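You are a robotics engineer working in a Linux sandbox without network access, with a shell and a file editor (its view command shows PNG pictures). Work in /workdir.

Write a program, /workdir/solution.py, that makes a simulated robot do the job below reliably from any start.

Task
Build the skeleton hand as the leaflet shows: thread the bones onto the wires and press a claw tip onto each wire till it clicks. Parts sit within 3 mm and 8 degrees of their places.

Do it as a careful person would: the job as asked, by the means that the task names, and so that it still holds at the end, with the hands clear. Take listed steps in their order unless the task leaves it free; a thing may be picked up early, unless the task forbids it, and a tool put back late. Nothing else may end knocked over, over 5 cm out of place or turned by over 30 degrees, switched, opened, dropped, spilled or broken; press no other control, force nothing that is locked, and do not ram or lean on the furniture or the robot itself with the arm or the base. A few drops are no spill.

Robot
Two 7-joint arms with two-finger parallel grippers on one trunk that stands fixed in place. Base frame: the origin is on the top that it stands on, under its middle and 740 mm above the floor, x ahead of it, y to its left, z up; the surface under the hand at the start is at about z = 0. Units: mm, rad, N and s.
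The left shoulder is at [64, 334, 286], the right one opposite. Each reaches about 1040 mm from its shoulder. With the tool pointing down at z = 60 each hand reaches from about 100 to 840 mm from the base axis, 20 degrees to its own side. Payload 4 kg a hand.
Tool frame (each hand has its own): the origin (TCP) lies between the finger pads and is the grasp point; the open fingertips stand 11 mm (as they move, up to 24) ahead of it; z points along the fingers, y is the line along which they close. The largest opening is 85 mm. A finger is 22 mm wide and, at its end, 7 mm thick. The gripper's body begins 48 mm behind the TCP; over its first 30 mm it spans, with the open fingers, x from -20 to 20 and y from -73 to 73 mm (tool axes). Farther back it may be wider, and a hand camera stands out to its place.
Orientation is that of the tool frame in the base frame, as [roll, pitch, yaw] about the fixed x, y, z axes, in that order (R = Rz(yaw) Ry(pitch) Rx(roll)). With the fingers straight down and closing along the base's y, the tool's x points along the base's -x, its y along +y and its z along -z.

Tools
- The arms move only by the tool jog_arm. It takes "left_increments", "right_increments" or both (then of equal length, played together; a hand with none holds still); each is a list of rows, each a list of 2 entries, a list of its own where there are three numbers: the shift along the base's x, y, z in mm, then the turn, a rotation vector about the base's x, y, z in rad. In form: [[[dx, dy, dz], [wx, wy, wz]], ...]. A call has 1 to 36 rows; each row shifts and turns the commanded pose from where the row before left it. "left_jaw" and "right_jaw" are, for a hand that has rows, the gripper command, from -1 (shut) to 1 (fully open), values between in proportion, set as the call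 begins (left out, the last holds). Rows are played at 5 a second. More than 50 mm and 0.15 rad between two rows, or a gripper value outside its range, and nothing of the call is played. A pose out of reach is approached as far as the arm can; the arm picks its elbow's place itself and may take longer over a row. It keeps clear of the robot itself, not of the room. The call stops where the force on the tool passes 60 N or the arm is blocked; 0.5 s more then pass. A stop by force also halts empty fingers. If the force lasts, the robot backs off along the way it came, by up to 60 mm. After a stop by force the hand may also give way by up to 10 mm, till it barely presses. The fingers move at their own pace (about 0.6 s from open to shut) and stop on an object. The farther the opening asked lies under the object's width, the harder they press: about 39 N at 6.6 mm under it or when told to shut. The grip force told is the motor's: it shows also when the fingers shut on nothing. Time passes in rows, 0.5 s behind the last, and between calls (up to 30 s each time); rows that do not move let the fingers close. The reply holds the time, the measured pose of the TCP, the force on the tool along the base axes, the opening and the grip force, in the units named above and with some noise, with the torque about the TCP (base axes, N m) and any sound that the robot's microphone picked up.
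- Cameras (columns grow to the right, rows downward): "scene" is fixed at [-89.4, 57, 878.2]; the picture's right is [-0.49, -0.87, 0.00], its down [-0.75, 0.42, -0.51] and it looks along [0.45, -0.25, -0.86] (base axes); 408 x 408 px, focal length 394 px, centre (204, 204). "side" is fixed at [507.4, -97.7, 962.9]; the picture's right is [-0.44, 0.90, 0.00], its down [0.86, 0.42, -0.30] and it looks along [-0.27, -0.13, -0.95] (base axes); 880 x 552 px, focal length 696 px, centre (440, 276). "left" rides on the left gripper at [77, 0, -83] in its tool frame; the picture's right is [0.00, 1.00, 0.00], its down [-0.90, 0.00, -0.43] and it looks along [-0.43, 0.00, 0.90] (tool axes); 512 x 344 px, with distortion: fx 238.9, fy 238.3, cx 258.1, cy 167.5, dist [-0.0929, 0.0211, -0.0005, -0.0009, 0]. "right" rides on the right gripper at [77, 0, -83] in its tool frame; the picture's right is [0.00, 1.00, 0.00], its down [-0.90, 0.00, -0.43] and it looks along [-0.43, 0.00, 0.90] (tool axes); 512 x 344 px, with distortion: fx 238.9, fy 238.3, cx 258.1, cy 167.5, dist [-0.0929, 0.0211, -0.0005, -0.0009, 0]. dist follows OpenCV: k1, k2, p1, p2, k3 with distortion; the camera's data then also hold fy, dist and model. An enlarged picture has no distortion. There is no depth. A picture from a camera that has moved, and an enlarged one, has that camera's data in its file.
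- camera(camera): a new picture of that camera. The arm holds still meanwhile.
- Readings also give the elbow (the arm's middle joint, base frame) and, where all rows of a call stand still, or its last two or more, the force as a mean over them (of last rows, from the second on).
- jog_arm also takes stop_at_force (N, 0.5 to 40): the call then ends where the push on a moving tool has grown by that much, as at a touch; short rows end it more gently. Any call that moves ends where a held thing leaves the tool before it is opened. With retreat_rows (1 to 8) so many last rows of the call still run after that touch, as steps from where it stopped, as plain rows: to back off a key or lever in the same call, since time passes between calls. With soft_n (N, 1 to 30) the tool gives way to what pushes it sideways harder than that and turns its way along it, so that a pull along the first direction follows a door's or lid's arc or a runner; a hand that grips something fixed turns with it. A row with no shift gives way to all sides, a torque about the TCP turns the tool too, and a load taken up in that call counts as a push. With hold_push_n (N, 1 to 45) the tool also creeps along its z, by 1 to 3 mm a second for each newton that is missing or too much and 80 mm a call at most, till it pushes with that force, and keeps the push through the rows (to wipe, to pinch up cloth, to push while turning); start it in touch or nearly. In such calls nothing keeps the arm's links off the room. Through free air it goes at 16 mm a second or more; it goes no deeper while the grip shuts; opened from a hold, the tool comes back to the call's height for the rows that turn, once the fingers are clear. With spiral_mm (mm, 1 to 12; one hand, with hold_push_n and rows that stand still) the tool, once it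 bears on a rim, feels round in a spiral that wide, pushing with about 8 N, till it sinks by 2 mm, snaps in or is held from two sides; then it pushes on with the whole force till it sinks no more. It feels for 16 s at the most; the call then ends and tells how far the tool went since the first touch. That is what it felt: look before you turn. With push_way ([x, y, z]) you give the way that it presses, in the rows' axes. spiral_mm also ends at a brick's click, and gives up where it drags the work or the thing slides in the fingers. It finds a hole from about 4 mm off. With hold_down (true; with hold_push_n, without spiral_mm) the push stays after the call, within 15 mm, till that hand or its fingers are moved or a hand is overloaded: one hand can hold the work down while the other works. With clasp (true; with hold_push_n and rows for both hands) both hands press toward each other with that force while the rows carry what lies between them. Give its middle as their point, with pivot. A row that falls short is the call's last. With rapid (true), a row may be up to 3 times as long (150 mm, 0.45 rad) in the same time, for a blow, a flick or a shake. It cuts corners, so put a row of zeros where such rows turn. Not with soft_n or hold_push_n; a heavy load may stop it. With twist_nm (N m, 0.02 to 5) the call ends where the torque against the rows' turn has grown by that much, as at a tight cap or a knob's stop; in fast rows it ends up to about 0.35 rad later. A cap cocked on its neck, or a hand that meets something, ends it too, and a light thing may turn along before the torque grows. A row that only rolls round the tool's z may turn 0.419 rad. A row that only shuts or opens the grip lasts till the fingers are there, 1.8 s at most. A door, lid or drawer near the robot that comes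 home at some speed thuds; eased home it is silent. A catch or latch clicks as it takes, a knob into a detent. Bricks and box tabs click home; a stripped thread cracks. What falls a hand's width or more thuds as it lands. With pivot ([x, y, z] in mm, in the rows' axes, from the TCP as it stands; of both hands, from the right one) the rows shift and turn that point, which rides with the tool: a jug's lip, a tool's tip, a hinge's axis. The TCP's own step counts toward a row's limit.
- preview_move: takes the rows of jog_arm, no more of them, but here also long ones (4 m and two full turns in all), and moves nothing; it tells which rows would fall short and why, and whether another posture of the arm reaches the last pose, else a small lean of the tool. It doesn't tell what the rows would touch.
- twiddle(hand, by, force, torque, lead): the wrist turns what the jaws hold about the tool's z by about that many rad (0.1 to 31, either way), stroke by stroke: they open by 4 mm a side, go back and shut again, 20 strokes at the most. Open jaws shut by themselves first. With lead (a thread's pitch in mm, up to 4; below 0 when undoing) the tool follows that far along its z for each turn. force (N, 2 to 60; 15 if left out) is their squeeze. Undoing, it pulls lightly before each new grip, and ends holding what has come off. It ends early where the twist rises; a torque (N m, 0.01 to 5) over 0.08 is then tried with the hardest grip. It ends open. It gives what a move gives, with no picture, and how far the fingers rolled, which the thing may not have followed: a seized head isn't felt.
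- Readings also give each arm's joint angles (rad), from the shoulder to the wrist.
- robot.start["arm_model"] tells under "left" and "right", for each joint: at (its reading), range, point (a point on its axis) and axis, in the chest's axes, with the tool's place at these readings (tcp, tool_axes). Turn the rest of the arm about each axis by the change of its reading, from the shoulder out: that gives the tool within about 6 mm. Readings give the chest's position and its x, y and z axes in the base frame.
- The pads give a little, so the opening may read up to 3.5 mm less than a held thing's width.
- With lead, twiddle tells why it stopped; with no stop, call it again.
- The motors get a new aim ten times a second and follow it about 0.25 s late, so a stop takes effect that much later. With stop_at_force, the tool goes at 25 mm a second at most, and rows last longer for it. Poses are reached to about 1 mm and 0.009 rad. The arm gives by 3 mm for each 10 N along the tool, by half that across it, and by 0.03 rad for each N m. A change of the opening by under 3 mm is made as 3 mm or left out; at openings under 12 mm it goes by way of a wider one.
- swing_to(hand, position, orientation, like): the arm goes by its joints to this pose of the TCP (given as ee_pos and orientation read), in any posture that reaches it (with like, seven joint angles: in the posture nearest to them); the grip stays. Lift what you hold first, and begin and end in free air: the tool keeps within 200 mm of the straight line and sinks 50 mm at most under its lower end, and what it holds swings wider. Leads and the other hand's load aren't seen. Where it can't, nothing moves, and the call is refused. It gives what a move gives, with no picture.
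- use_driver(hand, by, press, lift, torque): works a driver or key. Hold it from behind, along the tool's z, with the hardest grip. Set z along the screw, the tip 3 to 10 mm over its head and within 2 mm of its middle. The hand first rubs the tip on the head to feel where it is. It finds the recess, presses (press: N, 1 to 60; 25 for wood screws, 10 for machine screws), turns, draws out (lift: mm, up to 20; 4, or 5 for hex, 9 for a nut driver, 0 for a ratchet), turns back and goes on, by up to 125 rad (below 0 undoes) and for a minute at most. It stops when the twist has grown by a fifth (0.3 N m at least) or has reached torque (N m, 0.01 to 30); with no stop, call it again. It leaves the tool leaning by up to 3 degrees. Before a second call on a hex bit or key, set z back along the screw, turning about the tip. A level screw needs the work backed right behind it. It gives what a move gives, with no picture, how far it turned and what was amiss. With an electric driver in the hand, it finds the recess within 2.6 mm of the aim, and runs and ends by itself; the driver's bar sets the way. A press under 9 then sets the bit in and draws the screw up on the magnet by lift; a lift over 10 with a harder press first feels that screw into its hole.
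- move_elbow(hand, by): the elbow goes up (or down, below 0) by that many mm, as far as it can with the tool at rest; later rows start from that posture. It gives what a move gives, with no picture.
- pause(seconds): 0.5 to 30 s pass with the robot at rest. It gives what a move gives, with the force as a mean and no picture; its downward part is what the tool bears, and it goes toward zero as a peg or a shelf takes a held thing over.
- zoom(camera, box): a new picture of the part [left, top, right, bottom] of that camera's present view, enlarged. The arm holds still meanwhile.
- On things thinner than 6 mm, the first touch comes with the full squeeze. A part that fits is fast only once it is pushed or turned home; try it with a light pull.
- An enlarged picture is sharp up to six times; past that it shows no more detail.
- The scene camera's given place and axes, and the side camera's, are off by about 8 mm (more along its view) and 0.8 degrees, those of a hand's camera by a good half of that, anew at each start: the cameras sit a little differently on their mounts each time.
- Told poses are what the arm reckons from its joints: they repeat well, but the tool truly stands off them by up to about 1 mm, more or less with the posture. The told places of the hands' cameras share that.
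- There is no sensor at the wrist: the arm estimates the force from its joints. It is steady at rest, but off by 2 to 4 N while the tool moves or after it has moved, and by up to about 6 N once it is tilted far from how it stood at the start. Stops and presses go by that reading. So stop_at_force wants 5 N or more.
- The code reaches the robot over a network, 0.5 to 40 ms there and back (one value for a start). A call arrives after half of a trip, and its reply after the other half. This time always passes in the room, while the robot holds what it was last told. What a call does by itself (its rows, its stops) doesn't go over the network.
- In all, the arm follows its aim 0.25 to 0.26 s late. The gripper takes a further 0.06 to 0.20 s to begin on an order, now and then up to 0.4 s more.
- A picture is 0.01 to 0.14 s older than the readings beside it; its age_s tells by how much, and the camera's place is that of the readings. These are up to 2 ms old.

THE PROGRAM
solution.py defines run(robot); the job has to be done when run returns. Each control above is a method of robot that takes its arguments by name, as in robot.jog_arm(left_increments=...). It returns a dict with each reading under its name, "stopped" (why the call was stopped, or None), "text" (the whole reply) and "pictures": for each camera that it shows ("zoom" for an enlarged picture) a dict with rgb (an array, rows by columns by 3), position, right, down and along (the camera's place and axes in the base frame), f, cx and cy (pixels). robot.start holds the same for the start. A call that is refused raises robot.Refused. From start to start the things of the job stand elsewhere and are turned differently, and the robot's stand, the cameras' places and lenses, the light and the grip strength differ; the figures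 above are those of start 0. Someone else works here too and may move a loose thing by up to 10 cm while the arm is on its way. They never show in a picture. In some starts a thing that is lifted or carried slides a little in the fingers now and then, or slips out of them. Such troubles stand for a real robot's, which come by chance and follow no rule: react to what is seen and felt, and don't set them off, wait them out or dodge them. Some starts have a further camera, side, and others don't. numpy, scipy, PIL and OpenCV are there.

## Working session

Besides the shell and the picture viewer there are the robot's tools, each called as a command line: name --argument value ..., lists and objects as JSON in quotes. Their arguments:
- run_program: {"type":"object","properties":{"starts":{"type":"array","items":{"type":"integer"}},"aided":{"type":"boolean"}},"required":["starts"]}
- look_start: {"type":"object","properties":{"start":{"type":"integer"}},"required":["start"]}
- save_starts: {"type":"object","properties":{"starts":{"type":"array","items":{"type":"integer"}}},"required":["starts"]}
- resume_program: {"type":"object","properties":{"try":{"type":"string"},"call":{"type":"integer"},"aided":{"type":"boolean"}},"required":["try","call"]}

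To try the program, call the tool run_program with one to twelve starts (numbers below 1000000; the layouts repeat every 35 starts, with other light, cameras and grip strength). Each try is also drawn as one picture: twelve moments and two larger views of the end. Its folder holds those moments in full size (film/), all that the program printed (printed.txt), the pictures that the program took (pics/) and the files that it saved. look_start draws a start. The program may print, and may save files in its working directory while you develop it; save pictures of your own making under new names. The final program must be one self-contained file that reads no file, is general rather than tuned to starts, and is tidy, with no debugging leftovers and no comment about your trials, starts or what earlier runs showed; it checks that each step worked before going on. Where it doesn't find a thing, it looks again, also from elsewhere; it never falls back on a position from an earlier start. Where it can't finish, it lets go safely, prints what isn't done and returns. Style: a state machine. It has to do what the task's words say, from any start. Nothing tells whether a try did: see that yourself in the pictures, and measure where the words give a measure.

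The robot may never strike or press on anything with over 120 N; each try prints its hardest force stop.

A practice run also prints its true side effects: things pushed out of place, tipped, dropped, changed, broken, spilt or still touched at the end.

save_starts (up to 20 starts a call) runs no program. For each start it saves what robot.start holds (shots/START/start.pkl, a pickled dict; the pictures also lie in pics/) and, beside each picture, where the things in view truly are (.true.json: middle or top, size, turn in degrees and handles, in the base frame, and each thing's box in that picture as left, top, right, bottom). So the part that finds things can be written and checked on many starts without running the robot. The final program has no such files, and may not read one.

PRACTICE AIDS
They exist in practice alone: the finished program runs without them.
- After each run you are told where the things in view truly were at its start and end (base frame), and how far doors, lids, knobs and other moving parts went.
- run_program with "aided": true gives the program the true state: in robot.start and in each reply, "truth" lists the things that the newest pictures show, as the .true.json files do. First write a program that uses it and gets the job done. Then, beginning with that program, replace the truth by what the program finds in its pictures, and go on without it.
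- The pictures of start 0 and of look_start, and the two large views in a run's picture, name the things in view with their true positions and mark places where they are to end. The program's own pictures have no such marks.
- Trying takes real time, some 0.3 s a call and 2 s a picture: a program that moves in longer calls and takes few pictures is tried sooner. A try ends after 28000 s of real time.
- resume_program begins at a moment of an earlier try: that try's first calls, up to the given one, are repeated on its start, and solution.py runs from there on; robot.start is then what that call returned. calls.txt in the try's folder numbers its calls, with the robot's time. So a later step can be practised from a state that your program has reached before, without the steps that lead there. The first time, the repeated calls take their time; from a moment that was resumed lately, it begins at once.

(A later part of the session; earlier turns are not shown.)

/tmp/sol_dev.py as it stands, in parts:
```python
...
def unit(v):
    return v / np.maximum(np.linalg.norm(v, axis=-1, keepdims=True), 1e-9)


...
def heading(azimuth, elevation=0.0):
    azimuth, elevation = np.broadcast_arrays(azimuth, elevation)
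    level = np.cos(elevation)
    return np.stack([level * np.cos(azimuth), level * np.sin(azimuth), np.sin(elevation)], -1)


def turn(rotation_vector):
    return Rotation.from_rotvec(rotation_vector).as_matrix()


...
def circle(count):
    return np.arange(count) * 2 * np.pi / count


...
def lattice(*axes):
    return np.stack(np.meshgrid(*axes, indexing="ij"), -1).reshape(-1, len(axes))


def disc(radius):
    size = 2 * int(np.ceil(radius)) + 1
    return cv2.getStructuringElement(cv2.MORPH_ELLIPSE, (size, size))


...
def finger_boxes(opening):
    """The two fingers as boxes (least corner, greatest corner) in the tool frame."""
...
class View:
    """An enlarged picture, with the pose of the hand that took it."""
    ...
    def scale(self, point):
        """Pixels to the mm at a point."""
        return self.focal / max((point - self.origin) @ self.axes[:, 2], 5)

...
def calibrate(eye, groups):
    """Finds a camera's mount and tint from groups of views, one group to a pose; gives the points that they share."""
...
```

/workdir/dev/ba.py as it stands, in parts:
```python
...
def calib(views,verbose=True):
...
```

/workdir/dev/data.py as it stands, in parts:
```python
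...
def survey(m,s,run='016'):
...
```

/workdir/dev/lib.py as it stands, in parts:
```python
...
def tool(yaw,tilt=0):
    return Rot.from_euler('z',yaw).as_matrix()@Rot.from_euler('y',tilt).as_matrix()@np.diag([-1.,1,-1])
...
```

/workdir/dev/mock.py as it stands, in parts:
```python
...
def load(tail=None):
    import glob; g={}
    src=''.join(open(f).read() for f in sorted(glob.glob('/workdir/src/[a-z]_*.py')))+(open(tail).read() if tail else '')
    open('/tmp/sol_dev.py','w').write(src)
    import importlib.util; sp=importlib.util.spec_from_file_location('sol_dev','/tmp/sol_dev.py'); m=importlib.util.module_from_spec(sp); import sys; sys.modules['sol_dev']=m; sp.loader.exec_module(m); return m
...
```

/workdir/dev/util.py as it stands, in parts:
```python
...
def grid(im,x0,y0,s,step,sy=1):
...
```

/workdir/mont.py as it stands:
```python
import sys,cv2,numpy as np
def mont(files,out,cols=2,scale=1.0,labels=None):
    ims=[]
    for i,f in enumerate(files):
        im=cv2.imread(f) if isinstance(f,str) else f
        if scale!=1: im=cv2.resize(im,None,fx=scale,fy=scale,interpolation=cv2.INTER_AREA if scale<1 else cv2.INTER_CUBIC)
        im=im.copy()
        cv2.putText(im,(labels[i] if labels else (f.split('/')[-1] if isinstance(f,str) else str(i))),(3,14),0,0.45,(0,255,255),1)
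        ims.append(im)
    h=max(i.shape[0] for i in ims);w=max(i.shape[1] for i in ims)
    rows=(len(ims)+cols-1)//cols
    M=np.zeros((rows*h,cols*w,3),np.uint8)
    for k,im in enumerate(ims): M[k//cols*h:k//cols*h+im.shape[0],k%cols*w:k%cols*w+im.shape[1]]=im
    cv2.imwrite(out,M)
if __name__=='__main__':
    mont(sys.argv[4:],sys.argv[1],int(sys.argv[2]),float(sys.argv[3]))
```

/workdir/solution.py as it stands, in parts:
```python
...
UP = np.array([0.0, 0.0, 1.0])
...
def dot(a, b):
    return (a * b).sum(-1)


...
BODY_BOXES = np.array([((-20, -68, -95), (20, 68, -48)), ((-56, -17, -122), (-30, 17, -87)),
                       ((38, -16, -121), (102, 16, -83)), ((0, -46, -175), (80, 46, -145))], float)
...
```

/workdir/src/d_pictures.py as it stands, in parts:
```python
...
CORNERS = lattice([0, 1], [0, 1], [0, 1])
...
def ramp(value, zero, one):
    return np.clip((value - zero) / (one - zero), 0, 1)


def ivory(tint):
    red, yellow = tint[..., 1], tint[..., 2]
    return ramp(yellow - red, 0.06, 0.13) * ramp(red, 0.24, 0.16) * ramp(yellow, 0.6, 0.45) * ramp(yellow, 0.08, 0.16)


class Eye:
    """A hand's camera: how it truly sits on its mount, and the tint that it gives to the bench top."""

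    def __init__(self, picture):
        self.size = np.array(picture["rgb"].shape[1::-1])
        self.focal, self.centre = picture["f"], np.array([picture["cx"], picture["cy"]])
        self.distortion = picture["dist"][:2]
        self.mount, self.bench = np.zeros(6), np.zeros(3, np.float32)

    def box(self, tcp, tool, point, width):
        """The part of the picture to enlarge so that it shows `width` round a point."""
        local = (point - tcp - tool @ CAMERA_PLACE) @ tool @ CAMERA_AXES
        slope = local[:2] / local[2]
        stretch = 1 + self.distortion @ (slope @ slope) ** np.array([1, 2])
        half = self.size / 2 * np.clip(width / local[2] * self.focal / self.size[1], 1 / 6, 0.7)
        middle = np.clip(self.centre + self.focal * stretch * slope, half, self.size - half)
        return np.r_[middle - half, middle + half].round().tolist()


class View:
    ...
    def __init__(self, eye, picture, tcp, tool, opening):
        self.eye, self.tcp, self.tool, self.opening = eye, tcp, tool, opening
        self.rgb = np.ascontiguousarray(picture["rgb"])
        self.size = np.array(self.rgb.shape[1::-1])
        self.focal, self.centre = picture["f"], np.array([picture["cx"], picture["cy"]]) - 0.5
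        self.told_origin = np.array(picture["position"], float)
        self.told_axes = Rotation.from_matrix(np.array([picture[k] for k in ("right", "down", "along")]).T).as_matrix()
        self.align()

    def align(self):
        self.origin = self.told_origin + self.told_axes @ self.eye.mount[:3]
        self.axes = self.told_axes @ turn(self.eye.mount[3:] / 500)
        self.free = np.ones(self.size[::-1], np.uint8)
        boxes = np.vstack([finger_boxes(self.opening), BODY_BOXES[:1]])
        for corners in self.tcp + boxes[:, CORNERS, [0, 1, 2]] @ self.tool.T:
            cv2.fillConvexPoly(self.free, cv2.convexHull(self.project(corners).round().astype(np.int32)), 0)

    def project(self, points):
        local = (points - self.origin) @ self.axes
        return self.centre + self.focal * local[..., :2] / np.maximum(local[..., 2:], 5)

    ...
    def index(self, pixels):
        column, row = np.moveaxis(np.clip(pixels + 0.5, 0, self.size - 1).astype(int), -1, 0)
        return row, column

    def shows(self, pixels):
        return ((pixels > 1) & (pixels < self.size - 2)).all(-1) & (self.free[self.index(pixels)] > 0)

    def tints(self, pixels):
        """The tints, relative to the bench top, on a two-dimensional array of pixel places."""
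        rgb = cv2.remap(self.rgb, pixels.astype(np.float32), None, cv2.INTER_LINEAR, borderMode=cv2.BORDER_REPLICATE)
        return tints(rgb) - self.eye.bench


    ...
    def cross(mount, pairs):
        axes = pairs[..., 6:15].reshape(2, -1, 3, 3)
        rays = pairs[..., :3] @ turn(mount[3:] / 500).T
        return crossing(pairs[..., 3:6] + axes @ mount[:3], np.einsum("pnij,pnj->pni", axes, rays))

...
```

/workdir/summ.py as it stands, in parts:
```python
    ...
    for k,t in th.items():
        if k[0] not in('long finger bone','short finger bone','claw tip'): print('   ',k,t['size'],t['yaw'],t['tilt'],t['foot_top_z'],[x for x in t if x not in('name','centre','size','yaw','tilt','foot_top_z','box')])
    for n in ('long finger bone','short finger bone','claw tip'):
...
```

```bash
cd /workdir; python - <<'E'
import pickle,numpy as np,cv2,sys
from mont import mont
for r in ('005_start8','006_start0','010_start0','012_start0'):
    L=pickle.load(open(f'runs/{r}/log.pkl','rb'))
    print(r,len(L),[(i,e['tag']) for i,e in enumerate(L)][:60])
L=pickle.load(open('runs/006_start0/log.pkl','rb'))
mont([e['pic']['rgb'][:,:,::-1] for e in L[:12]],'v/a.png',3,.8)
E
```

```text
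005_start8 9 [(0, 'top'), (1, 'top'), (2, 'top'), (3, 'top'), (4, 'obl'), (5, 'obl'), (6, 'top'), (7, 'obl'), (8, 'obl')]
006_start0 110 [(0, 's0 full'), (1, 's0'), (2, 's0'), (3, 's0'), (4, 's0'), (5, 's0'), (6, 's1 full'), (7, 's1'), (8, 's1'), (9, 's1'), (10, 's1'), (11, 's1'), (12, 's2 full'), (13, 's2'), (14, 's2'), (15, 's2'), (16, 's2'), (17, 's2'), (18, 's3 full'), (19, 's3'), (20, 's3'), (21, 's3'), (22, 's3'), (23, 's3'), (24, 's4 full'), (25, 's4'), (26, 's4'), (27, 's4'), (28, 's4'), (29, 's4'), (30, 's5 full'), (31, 's5'), (32, 's5'), (33, 's5'), (34, 's5'), (35, 's5'), (36, 's6 full'), (37, 's6'), (38, 's6'), (39, 's6'), (40, 's6'), (41, 's6'), (42, 's7 full'), (43, 's7'), (44, 's7'), (45, 's7'), (46, 's7'), (47, 's7'), (48, 'still'), (49, 'still'), (50, 'still'), (51, 'still'), (52, 'still'), (53, 'still'), (54, 'p0 full'), (55, 'p0'), (56, 'p0'), (57, 'p0'), (58, 'p0'), (59, 'p0')]
010_start0 11 [(0, ''), (1, ''), (2, ''), (3, ''), (4, ''), (5, ''), (6, ''), (7, ''), (8, ''), (9, ''), (10, '')]
012_start0 5 [(0, ''), (1, ''), (2, ''), (3, ''), (4, '')]
```

View /workdir/v/a.png

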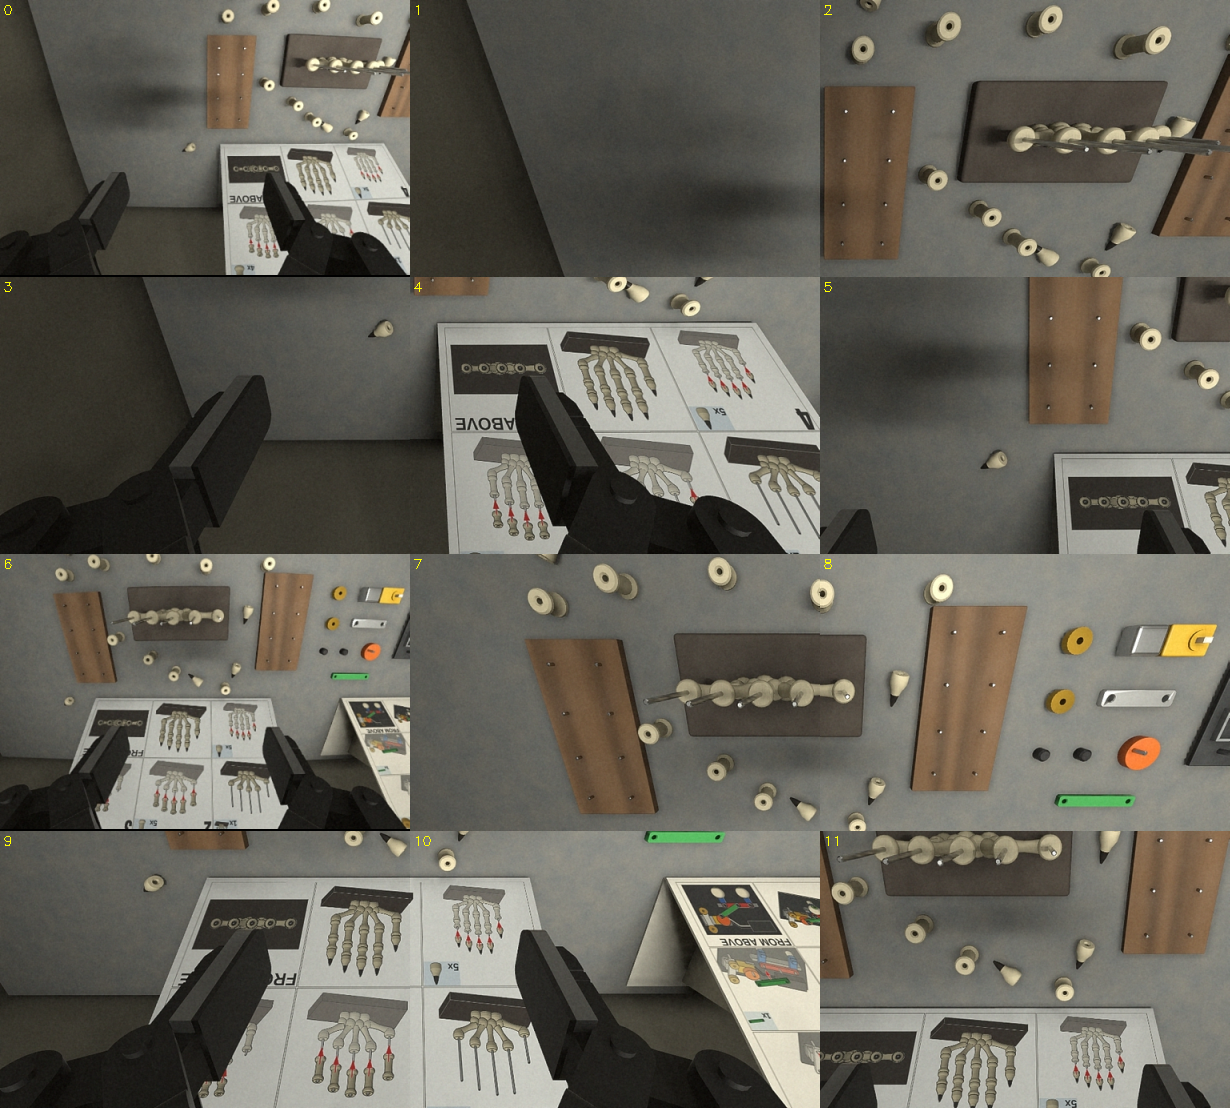

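```bash
cd /workdir; python - <<'E'
import pickle,numpy as np,cv2,sys
from mont import mont
L=pickle.load(open('runs/010_start0/log.pkl','rb'))+pickle.load(open('runs/012_start0/log.pkl','rb'))
for e in L: print(e['state']['right_ee_pos'],round(e['pic']['f']),end='; ')
M=pickle.load(open('runs/005_start8/log.pkl','rb'))
mont([e['pic']['rgb'][:,:,::-1] for e in L[5:15]+[M[4],M[7]]],'v/a.png',3,.9)
E
```

```text
[360.1, -543.3, 53.4] 849; [319.1, -542.9, 25.9] 621; [320.1, -543.4, 26.1] 625; [320.0, -543.4, 145.7] 623; [299.8, -541.2, 200.1] 616; [317.5, -541.3, 146.9] 620; [316.7, -541.9, 27.0] 617; [316.7, -541.9, 27.2] 617; [352.8, -541.5, 63.1] 854; [300.6, -541.7, 151.0] 1116; [296.3, -197.5, 241.1] 741; [384.9, -577.6, 69.9] 746; [296.9, -195.9, 238.9] 725; [297.7, -195.2, 203.4] 756; [297.2, -194.8, 185.0] 654; [296.3, -197.9, 222.2] 863; 
```

View /workdir/v/a.png

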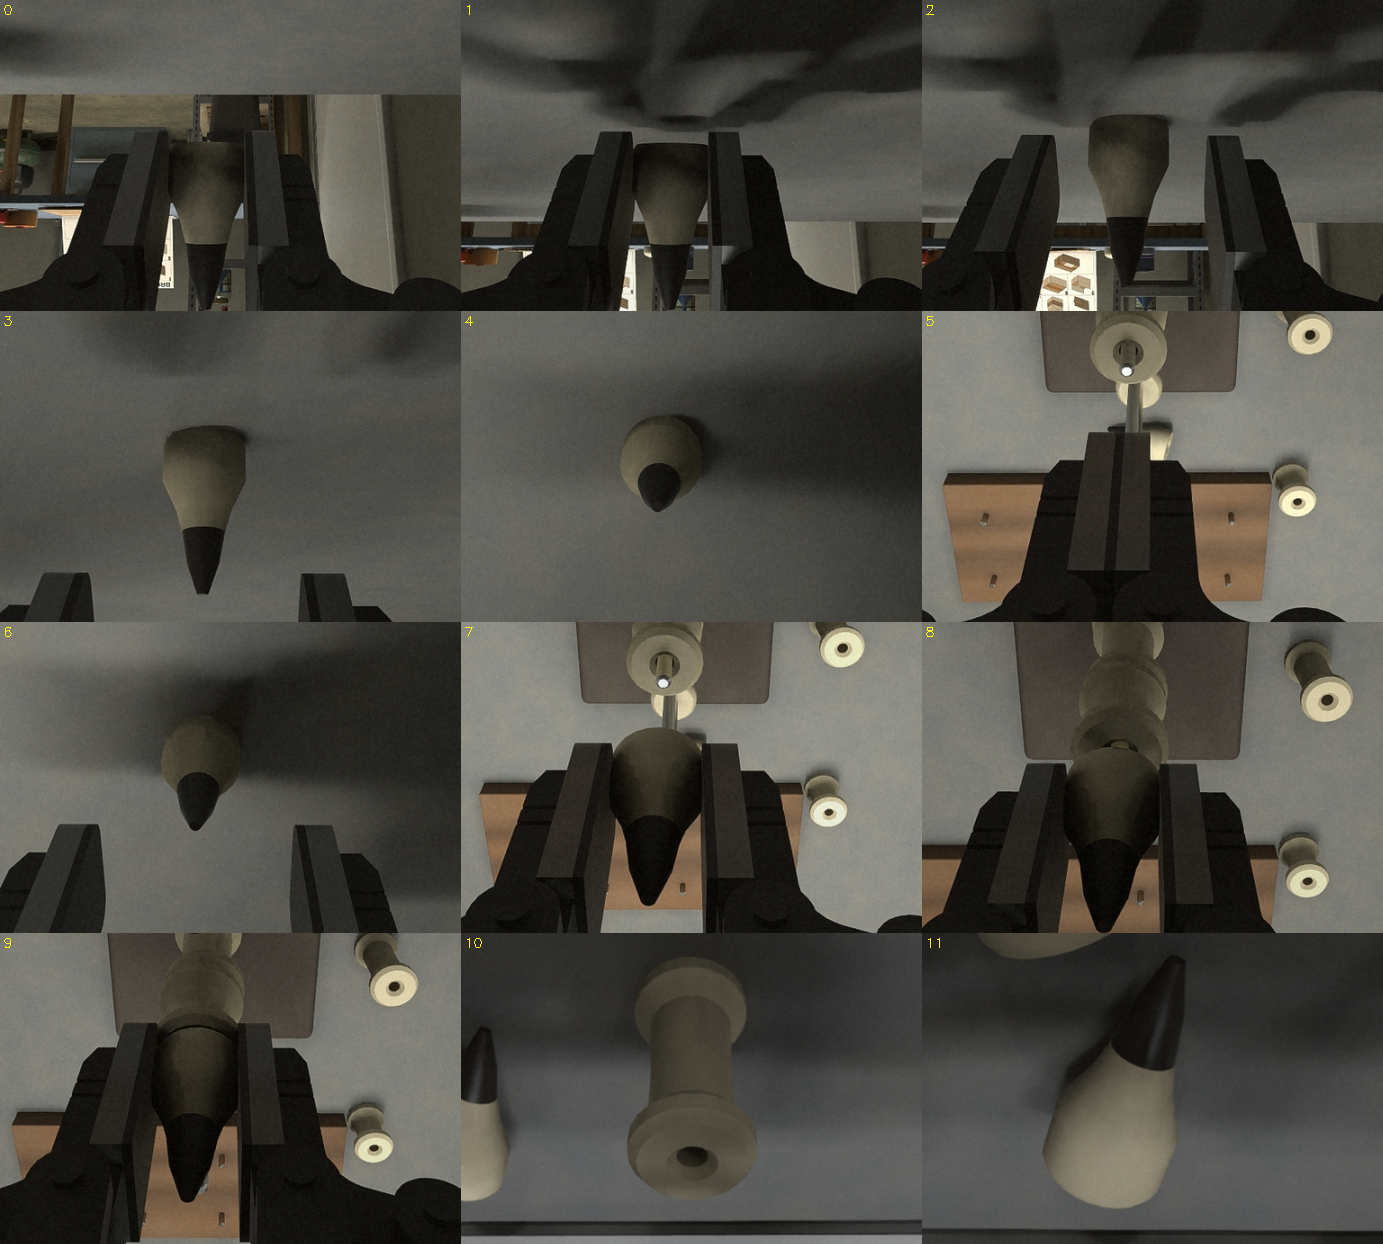

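```bash
cd /workdir; python - <<'E'
import re
s=open('src/d_pictures.py').read()
s=s.replace('''    red, yellow = tint[..., 1], tint[..., 2]
    return ramp(yellow - red, 0.06, 0.13) * ramp(red, 0.24, 0.16) * ramp(yellow, 0.6, 0.45) * ramp(yellow, 0.08, 0.16)
''','''    light, red, yellow = np.moveaxis(tint, -1, 0)
    return ramp(yellow - red, 0.03, 0.07) * ramp(red, 0.2, 0.14) * ramp(yellow, 0.38, 0.3) * ramp(light, -1.9, -1.4)
''')
s=s.replace('''        self.rgb = np.ascontiguousarray(picture["rgb"])
''','''        self.rgb = np.ascontiguousarray(picture["rgb"])
        self.soft = cv2.GaussianBlur(self.rgb, (0, 0), 0.9)
''')
s=s.replace('''        boxes = np.vstack([finger_boxes(self.opening), BODY_BOXES[:1]])
        for corners in self.tcp + boxes[:, CORNERS, [0, 1, 2]] @ self.tool.T:
            cv2.fillConvexPoly(self.free, cv2.convexHull(self.project(corners).round().astype(np.int32)), 0)
''','''        boxes = np.vstack([finger_boxes(self.opening), BODY_BOXES[:1]])[:, CORNERS, [0, 1, 2]]
        links = [np.vstack([boxes[6 + i], boxes[8][boxes[8][:, 1] * side > 0]]) for i, side in enumerate((1, -1))]
        for corners in list(boxes) + links:
            paint(self.free, self.project(self.tcp + corners @ self.tool.T), 0)
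''')
s=s.replace('''class Eye:''','''def paint(image, pixels, value):
    """Fills the convex hull of some pixel places."""
    hull = cv2.convexHull(np.clip(pixels.reshape(-1, 2) * 8, -1e6, 1e6).round().astype(np.int32))
    cv2.fillConvexPoly(image, hull, value, shift=3)


class Eye:''')
s=s.replace('''    def tints(self, pixels):
''','''    def colours(self, points):
        """The smoothed tints at some points, relative to the bench top; NaN where a point isn't in sight."""
        pixels = self.project(points)
        seen = self.shows(pixels)
        colours = np.full(points.shape, np.nan, np.float32)
        colours[seen] = tints(self.soft[self.index(pixels[seen])]) - self.eye.bench
        return colours

    def tints(self, pixels):
''')
open('src/d_pictures.py','w').write(s)
E
cat > t.py <<'E'
from dev.data import *
import warnings; warnings.simplefilter('ignore')
m=load()
ims=[]
for s in (9,10,21,27):
    st,eyes,groups,fing,pts=survey(m,s); V=[v for h in groups for g in groups[h] for v in g]
    X,Y=np.meshgrid(np.arange(760,-160,-2.),np.arange(800,-900,-2.),indexing='ij'); P=np.stack([X,Y,0*X],-1)
    C=np.array([v.colours(P).astype(np.float16) for v in V]); n=np.isfinite(C[...,0]).sum(0)
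    C=np.sort(C,0); med=np.take_along_axis(C,(n//2)[None,...,None].clip(0,len(V)-1),0)[0].astype(np.float32)
    L,a,b=np.moveaxis(np.nan_to_num(med,nan=-3),-1,0); g=L-(a-b)/4; im=(np.exp(np.stack([g-b,g,g+a],-1))*125).clip(0,255).astype(np.uint8)
    for p in pts[pts[:,2]>25]:
        cv2.circle(im,(int((800-p[1])/2),int((760-p[0])/2)),1,cv2.applyColorMap(np.uint8([[min(255,p[2])]]),cv2.COLORMAP_JET)[0,0].tolist(),-1)
    ims.append(im)
mont(ims,'v/a.png',2,1)
E
time python t.py
```

```text
real	0m41.798s
user	0m39.390s
sys	0m1.403s
```

View /workdir/v/a.png

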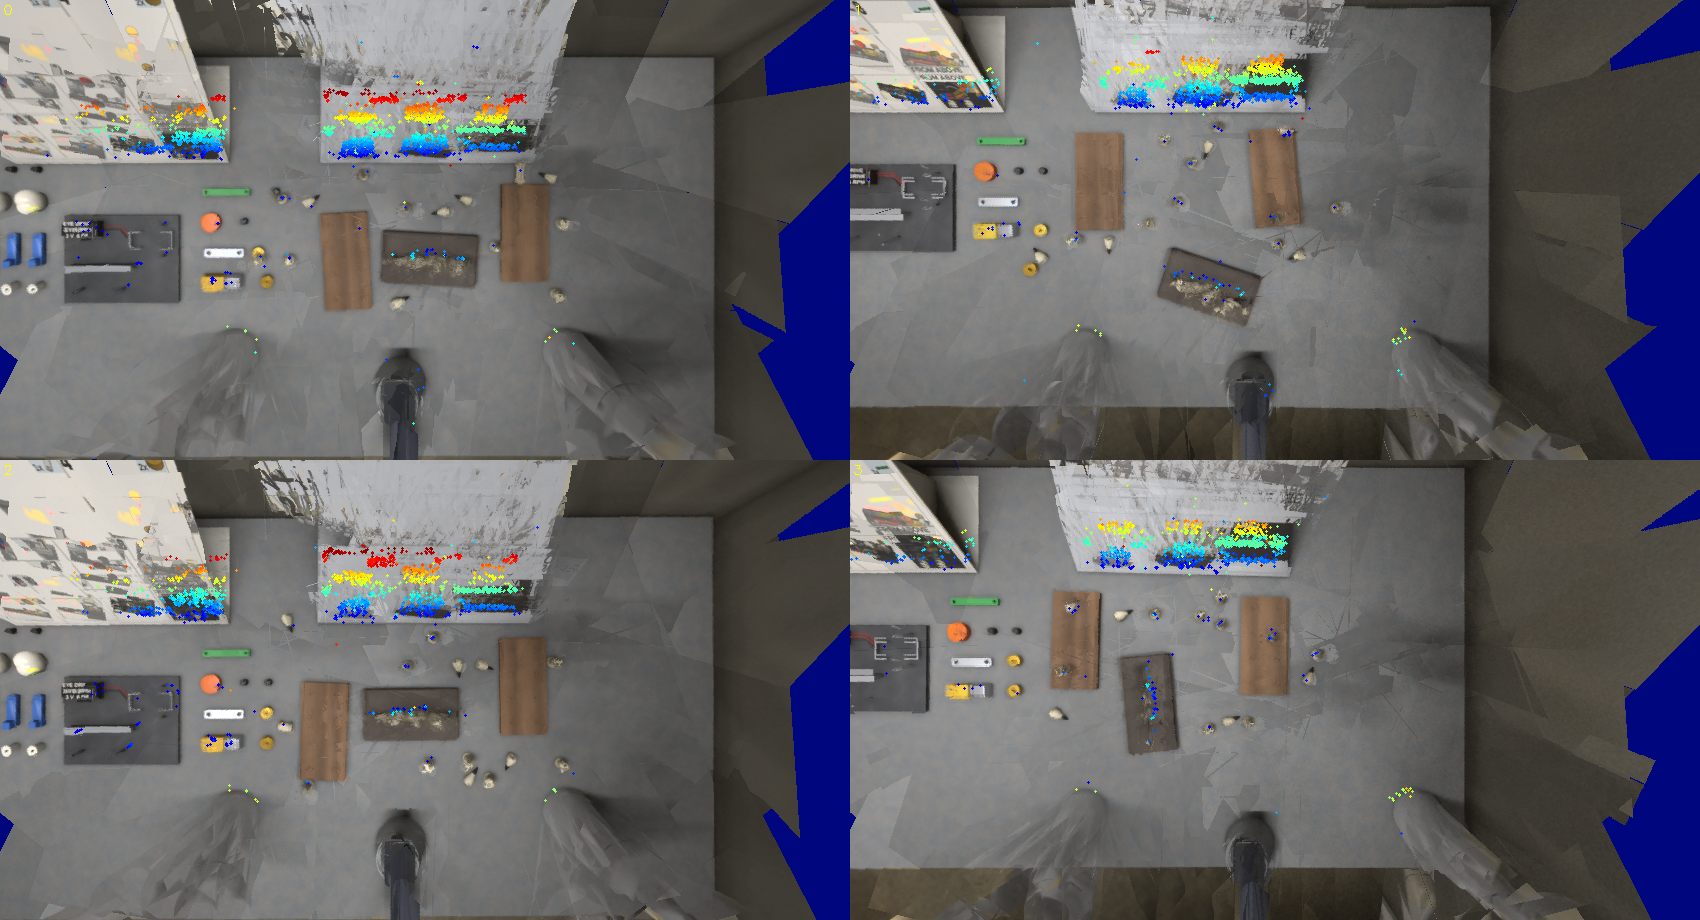

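```bash
cd /workdir; cat > t.py <<'E'
from dev.data import *
from dev.util import grid
m=load()
L=pickle.load(open('runs/006_start0/log.pkl','rb')); st=pickle.load(open('shots/0/start.pkl','rb'))
eye=m.Eye(st['pictures']['right']); G={}
for e in L:
    if 'dist' in e['pic']: continue
    s=e['state']; G.setdefault(e['tag'],[]).append(m.View(eye,e['pic'],np.array(s['right_ee_pos']),Rotation.from_euler('xyz',s['right_orientation']).as_matrix(),s['right_gripper_width']))
m.calibrate(eye,[g for k,g in G.items() if k!='still']); print(eye.mount.round(1),eye.bench)
pickle.dump((eye.mount,eye.bench),open('/tmp/eye0.pkl','wb'))
c=np.array([297,-195,80.]); C=[]
for k,g in G.items():
    for v in g:
        if v.shows(v.project(c[None]))[0]: d=m.unit(v.origin-c); C.append((abs(d[0])*v.scale(c),k,v,d.round(2)))
C.sort(key=lambda x:-x[0]); print([(round(a,1),k,d) for a,k,v,d in C[:8]])
ims=[]
for a,k,v,d in C[:2]:
    Y,Z=np.meshgrid(np.arange(-100,100,.25),np.arange(185,0,-.25)); P=np.stack([0*Y+297,Y-195,Z],-1)
    im=cv2.remap(v.rgb[:,:,::-1].copy(),v.project(P).astype(np.float32),None,cv2.INTER_CUBIC); ims.append(grid(im,-100,185,4,10,-1))
mont(ims,'v/a.png',2,1)
E
time python t.py
```

```text
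[ 0.3 -0.8  0.2  4.7  9.  -1.3] [4.778801   0.         0.06351376]
[(np.float64(1.9), 'p7', array([ 0.78, -0.  ,  0.63])), (np.float64(1.6), 'w0', array([-0.31, -0.  ,  0.95])), (np.float64(1.6), 'w4', array([ 0.31, -0.  ,  0.95])), (np.float64(1.6), 'w2', array([-0.31,  0.18,  0.93])), (np.float64(1.5), 'w1', array([-0.31, -0.18,  0.93])), (np.float64(1.3), 'p6', array([ 0.62, -0.  ,  0.78])), (np.float64(1.3), 'p6', array([ 0.63, -0.  ,  0.78])), (np.float64(0.6), 's4', array([ 0.49, -0.02,  0.87]))]
real	0m7.203s
user	0m9.411s
sys	0m1.148s
```

View /workdir/v/a.png

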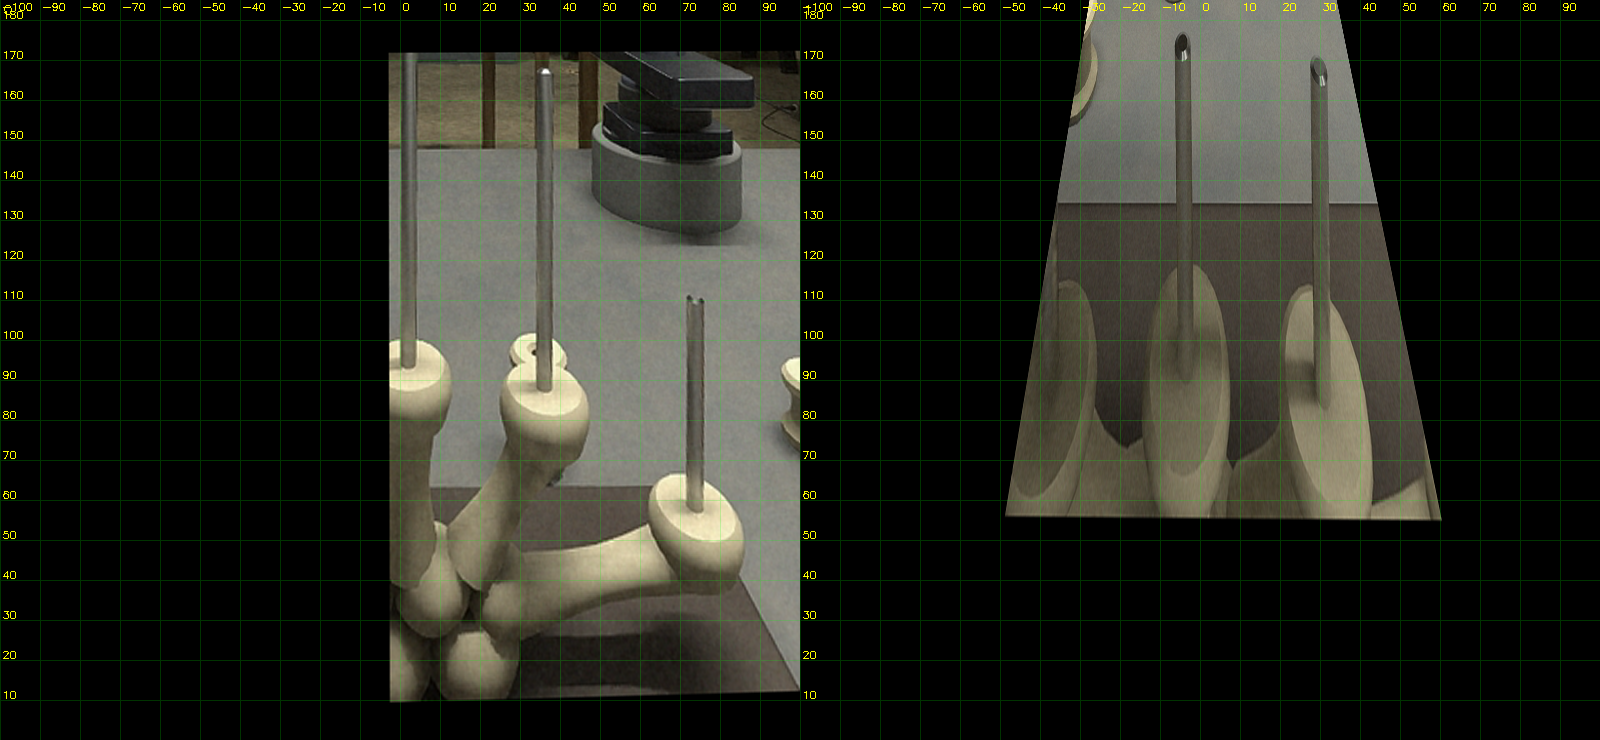

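```bash
cd /workdir; cat > t.py <<'E'
from dev.data import *
from dev import ba
m=load()
L=pickle.load(open('runs/006_start0/log.pkl','rb')); st=pickle.load(open('shots/0/start.pkl','rb'))
eye=m.Eye(st['pictures']['right']); G={}; PP={}; cams={}
for e in L:
    if 'dist' in e['pic']: continue
    s=e['state']; h=e['cam']; cams[e['tag']]=h; PP.setdefault(e['tag'],[]).append(e['pic']); G.setdefault(e['tag'],[]).append(m.View(eye,e['pic'],np.array(s[h+'_ee_pos']),Rotation.from_euler('xyz',s[h+'_orientation']).as_matrix(),s[h+'_gripper_width']))
print(cams)
for pre in ('s','p'):
  for h in ('right','left'):
    K=[k for k in G if k[0]==pre and k!='still' and cams[k]==h]
    if len(K)<3: continue
    m.calibrate(eye,[G[k] for k in K]); print(pre,h,len(K),eye.mount.round(1),eye.bench); ba.calib([PP[k] for k in K])
d=pickle.load(open('runs/016_start0/log.pkl','rb'))
ba.calib([e['pics'] for e in d['log'] if e['hand']=='right' and not e.get('finger')])
E
time python t.py
```

```text
{'s0': 'right', 's1': 'right', 's2': 'right', 's3': 'right', 's4': 'right', 's5': 'right', 's6': 'right', 's7': 'right', 'still': 'right', 'p0': 'right', 'w0': 'right', 'p1': 'right', 'w1': 'right', 'p2': 'right', 'w2': 'right', 'p3': 'right', 'w3': 'right', 'p4': 'right', 'w4': 'right', 'p5': 'right', 'w5': 'right', 'p6': 'right', 'w6': 'right', 'p7': 'right', 'w7': 'right'}
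s right 8 [ 5.1 -0.7  0.1  4.8  3.5 -0.4] [4.76408   0.        0.0625205]
2225 1801 med 0.29 [ 5.06 -0.78  0.01  4.64  3.62 -0.62] [0.29 0.48 0.26 0.43 0.35 0.25]
p right 8 [-0.1 -1.1  0.8  4.7  9.9 -0.6] [4.776726   0.         0.06412458]
1520 889 med 0.69 [-0.1  -2.15  0.62  2.36  9.84 -0.89] [0.32 0.8  1.54 0.55 0.51 0.69]
1375 1135 med 0.30 [ 5.3  -2.47 -0.17  3.    4.29 -2.65] [0.38 0.36 0.54 0.44 0.4  0.48]
real	0m13.814s
user	0m16.754s
sys	0m2.324s
```

```bash
cd /workdir; cat > src/e_shapes.py <<'E'


# ------------------------------------------------------------------ shapes, and fitting them to pictures

IVORY, DARK, STEEL = 0, 1, 2


class Shape:
    """A rigid body: rows of (point, tangent, both faces' normals, look) for its edges, and its convex pieces."""

    def __init__(self, edges=None, pieces=()):
        self.edges = np.zeros((0, 13)) if edges is None else edges
        self.pieces = list(pieces)

    def __add__(self, other):
        return Shape(np.vstack([self.edges, other.edges]), self.pieces + other.pieces)

    def shifted(self, shift):
        return Shape(self.edges + np.r_[shift, np.zeros(10)], [(points + shift, look) for points, look in self.pieces])


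def turned(profile, look, sides=36, step=2.5, ends=(True, True)):
    """A solid of revolution about z from its (height, radius) corners."""
    corners = np.array(profile, float)
    outward, around = heading(circle(sides)), heading(circle(sides) + np.pi / 2)
    before, after = heading(circle(sides) - np.pi / sides), heading(circle(sides) + np.pi / sides)
    slopes = [(-1.0, 0.0)] + [unit(np.array([-dr, dz])) for dz, dr in np.diff(corners, axis=0)] + [(1.0, 0.0)]
    rings = [z * UP + radius * outward for z, radius in corners]
    rows = []
    for i, ring in enumerate(rings):
        if (i > 0 or ends[0]) and (i < len(rings) - 1 or ends[1]):
            rows.append(np.c_[ring, around, *[up * UP + out * outward for up, out in slopes[i:i + 2]]])
    for low, high, (up, out) in zip(rings, rings[1:], slopes[1:]):
        count = int(np.linalg.norm(high[0] - low[0]) / step) + 1
        rows += [np.c_[low + (k + 0.5) / count * (high - low), unit(high - low), up * UP + out * before, up * UP + out * after]
                 for k in range(count)]
    edges = np.vstack(rows)
    return Shape(np.c_[edges, np.full(len(edges), look)], [(np.vstack(pair), look) for pair in zip(rings, rings[1:])])


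def slab(half, look):
    """A box on z = 0, from half its length, half its width and its height."""
    rows = []
    for out in heading(circle(4)).round():
        along = np.cross(UP, out)
        reach = abs(along) @ half - 8
        for offset, up in itertools.product(np.linspace(-reach, reach, int(reach / 3)), (1, -1)):
            rows.append(np.r_[(out + UP * (up > 0)) * half + offset * along, along, out, up * UP, look])
    return Shape(np.array(rows), [((CORNERS * (2, 2, 1) - (1, 1, 0)) * half, look)])


def rod(start, end, radius):
    """An ivory piece of which only the rough bulk is known."""
    ball = radius * heading(*lattice(circle(8), [-1.2, -0.4, 0.4, 1.2]).T)
    return Shape(pieces=[(np.vstack([ball + start, ball + end]), IVORY)])


class Kind:
    """A kind of part. Its own z runs along its bore, from the middle of its widest stretch."""

    def __init__(self, name, count, profile, point=()):
        self.name, self.count, self.profile = name, count, np.array(profile + point, float)
        self.foot, self.head = -self.profile[0, 0], self.profile[-1, 0]
        self.length, self.radius = self.foot + self.head, self.profile[:, 1].max()
        self.ivory_head = profile[-1][0]
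        self.shape = turned(profile, IVORY, ends=(True, not point))
        if point:
            self.shape += turned(profile[-1:] + point, DARK, ends=(False, True))

    def radius_at(self, z):
        return np.interp(z, *self.profile.T, left=0, right=0)


def bone_profile(length):
    end = [(length / 2 - depth, radius) for depth, radius in ((9, 7.4), (5, 10.5), (2, 10.5), (0, 8.7))]
    return tuple([(-z, radius) for z, radius in end[::-1]] + end)


LONG = Kind("long bone", 5, bone_profile(42))
SHORT = Kind("short bone", 4, bone_profile(27))
CLAW = Kind("claw tip", 5, ((-10.2, 8.3), (-8.7, 9.5), (0, 9.5), (6.8, 6), (11.8, 4.7)), ((18.8, 3.5), (25.8, 1.1)))
KINDS = (LONG, SHORT, CLAW)
CLAW_DROOP = 0.28

FINGERS = ("thumb", "index finger", "middle finger", "ring finger", "little finger")
WIRE_PLACES = np.array([-72.0, -34.0, 0.0, 34.0, 68.0])
KNUCKLE_TOPS = np.array([57.0, 88.0, 94.0, 89.0, 76.0])
WIRE_TIPS = np.array([110.5, 167.5, 173.5, 168.5, 156.0])
KNUCKLE = ((-14, 6.5), (-11, 9.0), (-8, 10.3), (-4, 10.9), (-1.5, 10.4), (0, 9.3))
PALM_BASE = np.array([95.0, 50.0, 14.0])


def palm_shape(stacks):
    """The palm, its x along the row of wires, with the parts that each wire bears."""
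    shape = slab(PALM_BASE, DARK) + rod((-18, 0, 24), (18, 0, 24), 14)
    for x, top, tip, stack in zip(WIRE_PLACES, KNUCKLE_TOPS, WIRE_TIPS, stacks):
        shape += turned(KNUCKLE, IVORY, ends=(False, True)).shifted((x, 0, top)) + rod((0.35 * x, 0, 38), (x, 0, top - 12), 8)
        for kind in stack:
            shape += kind.shape.shifted((x, 0, top + kind.foot))
            top += kind.length
        if top < tip:
            shape += turned(((top + 1, 2), (tip - 1.5, 2)), STEEL, 16, 4, (False, False)).shifted((x, 0, 0))
    return shape


class Body:
    """A shape at a place."""

    def __init__(self, shape, place, axes):
        self.shape, self.place, self.axes = shape, np.array(place, float), np.array(axes, float)

    def world(self, points):
        return self.place + points @ self.axes.T

    def paint(self, view, image, looks, value=1):
        for points, look in self.shape.pieces:
            if look in looks:
                paint(image, view.project(self.world(points)), value)
        return image

    def outline(self, view, hidden):
        """The points of the outline that a view shows: places, pixels, outward directions and looks."""
        edges = self.shape.edges
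        rays = edges[:, :3] - (view.origin - self.place) @ self.axes
        edges = edges[dot(edges[:, 6:9], rays) * dot(edges[:, 9:12], rays) < 0]
        points = self.world(edges[:, :3])
        pixels = view.project(points)
        along, out = (view.project(points + step @ self.axes.T) - pixels
                      for step in (edges[:, 3:6], edges[:, 6:9] + edges[:, 9:12]))
        normals = unit(along[:, ::-1] * (1, -1))
        normals *= np.sign(dot(normals, out))[:, None]
        covered = self.paint(view, hidden.copy(), (IVORY,))
        beyond = view.index(pixels + normals * max(2.0, 0.7 * view.scale(self.place)))
        keep = view.shows(pixels) & (covered[beyond] == 0) & (hidden[view.index(pixels)] == 0)
        return points[keep], pixels[keep], normals[keep], edges[keep, 12]

    def edge_offsets(self, view, hidden, reach):
        """Looks for the outline within `reach` of where it is expected: points, how they move, offsets, trust."""
        points, pixels, normals, looks = self.outline(view, hidden)
        if len(points) < 6:
            return np.zeros((0, 8))
        scale = view.focal / ((points - view.origin) @ view.axes[:, 2])
        pitch = np.clip(0.25 * scale, 0.7, 2.0)
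        count = int(np.clip(np.median(reach * scale / pitch), 2, 30))
        across, side = pitch[:, None] * normals, pitch[:, None] * normals[:, ::-1] * (1, -1)
        lines = pixels[:, None] + np.arange(-count - 4.5, count + 5)[:, None] * across[:, None]
        tint = np.mean([view.tints(lines + shift * side[:, None]) for shift in (-2, -1, 0, 1, 2)], axis=0)
        sums = np.cumsum(tint, axis=1)
        middle = np.arange(4, 2 * count + 5)
        inside, outside = ((sums[:, middle + 4 * k] - sums[:, middle + 4 * k - 4]) / 4 for k in (0, 1))
        jump = (tint[:, middle] - tint[:, middle + 1]) + 0.5 * (tint[:, middle - 1] - tint[:, middle + 2])
        sharp = np.linalg.norm(jump * (1, 0.7, 0.7), axis=-1)
        sharp /= sharp + 0.15
        change = ivory(inside) - ivory(outside)
        darker = ramp(outside[..., 0] - inside[..., 0], -0.1, 0.15) * (1 - ivory(inside))
        score = sharp * np.choose(looks.astype(int)[:, None], [ramp(change, -0.25, 1) + 0.15 * ivory(inside), darker, 0.5])
        score *= np.exp(-0.5 * ((middle - count - 4) / (count + 1)) ** 2)
        best = score.argmax(1)
        rows = np.arange(len(best))
        left, peak, right = (sharp[rows, np.clip(best + k, 0, 2 * count)] for k in (-1, 0, 1))
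        fine = np.clip((right - left) / np.maximum(2 * (2 * peak - left - right), 1e-3), -0.5, 0.5)
        sideways = unit(np.cross(points - view.origin, (normals[:, ::-1] * (1, -1)) @ view.axes[:, :2].T))
        sideways *= np.sign(dot(sideways, normals @ view.axes[:, :2].T))[:, None]
        trust = score[rows, best] / (0.3 ** 2 + (0.6 / scale) ** 2) * min(1, 60 / len(points)) ** 0.5
        return np.c_[sideways, np.cross(points - self.place, sideways), (best + fine - count) * pitch / scale, trust]

    def fit(self, views, play, reaches=(5, 3, 2, 1.2, 1), others=(), frame=np.eye(3)):
        """Moves the body onto what the views show. `play` bounds its shifts along and turns about the frame's axes."""
        views = [(view, view.hidden(self, others)) for view in views]
        both = np.kron(np.eye(2), frame)
        stiffness = both @ np.diag(1 / np.maximum(play, 1e-4) ** 2) @ both.T
        moved = np.zeros(6)
        for reach in reaches:
            rows = np.vstack([self.edge_offsets(view, hidden, reach) for view, hidden in views] + [np.zeros((0, 8))])
            slopes, offsets, step = rows[:, :6], rows[:, 6], np.zeros(6)
            for width in (reach, reach / 2, reach / 3, reach / 3):
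                weighted = slopes.T * 0.2 * rows[:, 7] / (1 + ((offsets - slopes @ step) / width) ** 2)
                step = np.linalg.solve(weighted @ slopes + stiffness, weighted @ offsets - stiffness @ moved)
            moved += step
            self.place, self.axes = self.place + step[:3], turn(step[3:]) @ self.axes
        return self

    def likeness(self, view, others=()):
        """From 0 to 1: how well the ivory in a view agrees with the body's; None if too little of it is in sight."""
        mask = np.zeros(view.size[::-1], np.uint8)
        self.paint(view, self.paint(view, mask, (DARK,), 2), (IVORY,), 1)
        left, top, width, height = cv2.boundingRect(mask)
        margin = int(3 * view.scale(self.place)) + 2
        window = slice(max(top - margin, 0), top + height + margin), slice(max(left - margin, 0), left + width + margin)
        free = (view.free[window] > 0) & (view.hidden(self, others, True)[window] == 0)
        inside, near = (mask[window] == 1), cv2.dilate(mask[window], disc(margin)) > 0
        if (inside & free).sum() < max(30, 0.5 * inside.sum()):
            return None
        seen = ivory(tints(view.soft[window]) - view.eye.bench)
        return float(seen[inside & free].sum() / ((inside & free).sum() + seen[near & free & ~inside].sum()))
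E
python - <<'E'
s=open('/workdir/src/d_pictures.py').read()
s=s.replace('''    def colours(self, points):''','''    def hidden(self, body, others, behind_too=False):
        """A mask of what other bodies take up in front of a body."""
        mask = np.zeros(self.size[::-1], np.uint8)
        for other in others:
            ahead = np.linalg.norm(other.place - self.origin) < np.linalg.norm(body.place - self.origin) + 10
            if other is not body and (ahead or behind_too or len(other.shape.pieces) > 20):
                other.paint(self, mask, (IVORY,))
        return mask

    def colours(self, points):''')
open('/workdir/src/d_pictures.py','w').write(s)
E
cat >> dev/data.py <<'E'
def draw(m,v,bodies,c=None,size=None,k=3,out=300):
    im=cv2.resize(v.rgb[:,:,::-1],None,fx=k,fy=k,interpolation=cv2.INTER_CUBIC); im=cv2.convertScaleAbs(im,alpha=min(3,200/np.percentile(im,99)))
    for b in bodies:
        for u in b.outline(v,np.zeros(v.size[::-1],np.uint8))[1]: cv2.circle(im,tuple((((u+.5)*k-.5)*8).astype(int)),8,(0,0,255),-1,cv2.LINE_AA,3)
    if c is None: return im
    u=(v.project(c)+.5)*k; r=size*v.scale(c)*k/2; f=out/(2*r)
    return cv2.warpAffine(im,np.array([[f,0,-(u[0]-r)*f],[0,f,-(u[1]-r)*f]]),(out,out),flags=cv2.INTER_AREA)
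def probe(m,run,start,mount=None):
    L=pickle.load(open(f'/workdir/runs/{run}_start{start}/log.pkl','rb')); st=pickle.load(open(f'/workdir/shots/{start}/start.pkl','rb'))
    eye=m.Eye(st['pictures']['right']); eye.mount=np.array([5.1,-1.3,0,4.2,4,-1.3]) if mount is None else mount; eye.bench=np.float32([4.76,0,.063]); V=[]
    for e in L:
        if 'dist' in e['pic']: continue
        s=e['state']; h=e['cam']; v=m.View(eye,e['pic'],np.array(s[h+'_ee_pos']),Rotation.from_euler('xyz',s[h+'_orientation']).as_matrix(),s[h+'_gripper_width']); v.tag=e['tag']; V.append(v)
    return V
E
cat > t.py <<'E'
from dev.data import *
m=load()
V=probe(m,'006',0); V=[v for v in V if v.tag[0] in 'pw']
sh=m.palm_shape([[]]*5); print(sh.edges.shape,len(sh.pieces))
ims=[]
for tag in sorted({v.tag for v in V}):
    W=[v for v in V if v.tag==tag]
    b=m.Body(sh,[297,-195,0],m.turn([0,0,-np.pi/2])); t=time.time()
    b.fit(W,np.array([5,5,.01,0,0,.05])); print(tag,len(W),b.place.round(2),Rotation.from_matrix(b.axes).as_rotvec(degrees=True).round(2),'%.2fs'%(time.time()-t),W[0].tcp,W[0].tool[:,2].round(2),[b.likeness(v) for v in W][:3])
    if tag in('w0','w2','w7','p7','p6','w5'): ims.append(draw(m,W[-1],[b],k=2))
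mont(ims,'v/a.png',2,.8)
E
time python t.py
```

```text
(4180, 13) 37
p0 5 [ 297.44 -196.04    0.  ] [  0.    -0.   -89.81] 0.07s [ 296.5 -195.3  235.1] [ 0. -0. -1.] [0.828862713362621, 0.8593172438021044, 0.39329189185209734]
p1 5 [ 296.97 -195.8    -0.  ] [  0.     0.   -89.78] 0.07s [ 296.7 -239.7  235.2] [ 0. -0. -1.] [0.686927935561601, 0.8731236217681536, None]
p2 5 [ 297.22 -196.06   -0.  ] [  0.    -0.   -89.79] 0.07s [ 296.3 -149.6  235. ] [ 0. -0. -1.] [0.8561456500754991, 0.8030384287895759, 0.48873237066939623]
p3 5 [ 296.87 -195.24    0.  ] [  0.     0.   -89.88] 0.06s [ 296.7 -194.6  234.8] [-0.  0. -1.] [0.7862230091153498, 0.6965319531689445, 0.6970634285039757]
p4 5 [ 296.84 -195.51    0.  ] [ -0.     0.   -90.08] 0.07s [ 297.1 -195.1  235.1] [-0.   -0.01 -1.  ] [0.8512984296920388, 0.7938691662332438, 0.4192655678048246]
p5 5 [ 296.52 -195.29    0.  ] [  0.   -0.  -89.9] 0.06s [ 297.  -195.2  235. ] [-0.  0. -1.] [0.8188139998646409, 0.7141869185199138, 0.6184118379242134]
p6 5 [ 297.1  -196.02   -0.  ] [ -0.    -0.   -90.11] 0.07s [ 330.1 -194.8  234.8] [-0.57 -0.   -0.82] [0.8168546753438606, 0.7658303274768657, None]
p7 5 [ 297.5 -196.    -0. ] [ -0.     0.   -90.06] 0.07s [ 340.1 -195.8  214.6] [-0.78 -0.   -0.62] [0.8285285098707682, 0.7681642121726858, None]
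w0 1 [ 296.89 -196.21    0.  ] [  0.     0.   -89.95] 0.02s [ 296.5 -195.3  235.1] [ 0. -0. -1.] [0.8792394959811932]
w1 1 [ 296.45 -196.15    0.  ] [  0.     0.   -89.97] 0.02s [ 296.7 -239.7  235.2] [ 0. -0. -1.] [0.8976059313542973]
w2 1 [ 296.81 -196.07    0.  ] [  0.    -0.   -89.68] 0.02s [ 296.3 -149.6  235. ] [ 0. -0. -1.] [0.9012481117203711]
w3 1 [ 296.92 -195.68    0.  ] [  0.     0.   -89.84] 0.02s [ 296.7 -194.6  234.8] [-0.  0. -1.] [0.7770125460963502]
w4 1 [ 297.23 -195.59    0.  ] [ -0.     0.   -89.95] 0.02s [ 297.1 -195.1  235.1] [-0.   -0.01 -1.  ] [0.881387086168992]
w5 1 [ 296.43 -195.34    0.  ] [ -0.    -0.   -89.93] 0.02s [ 297.  -195.2  235. ] [-0.  0. -1.] [0.7341843202097289]
w6 1 [ 297.24 -196.03    0.  ] [ -0.    -0.   -89.88] 0.01s [ 330.1 -194.8  234.8] [-0.57 -0.   -0.82] [None]
w7 1 [ 297.55 -195.97    0.  ] [ -0.    -0.   -89.82] 0.01s [ 340.1 -195.8  214.6] [-0.78 -0.   -0.62] [None]
real	0m1.763s
user	0m1.847s
sys	0m0.160s
```

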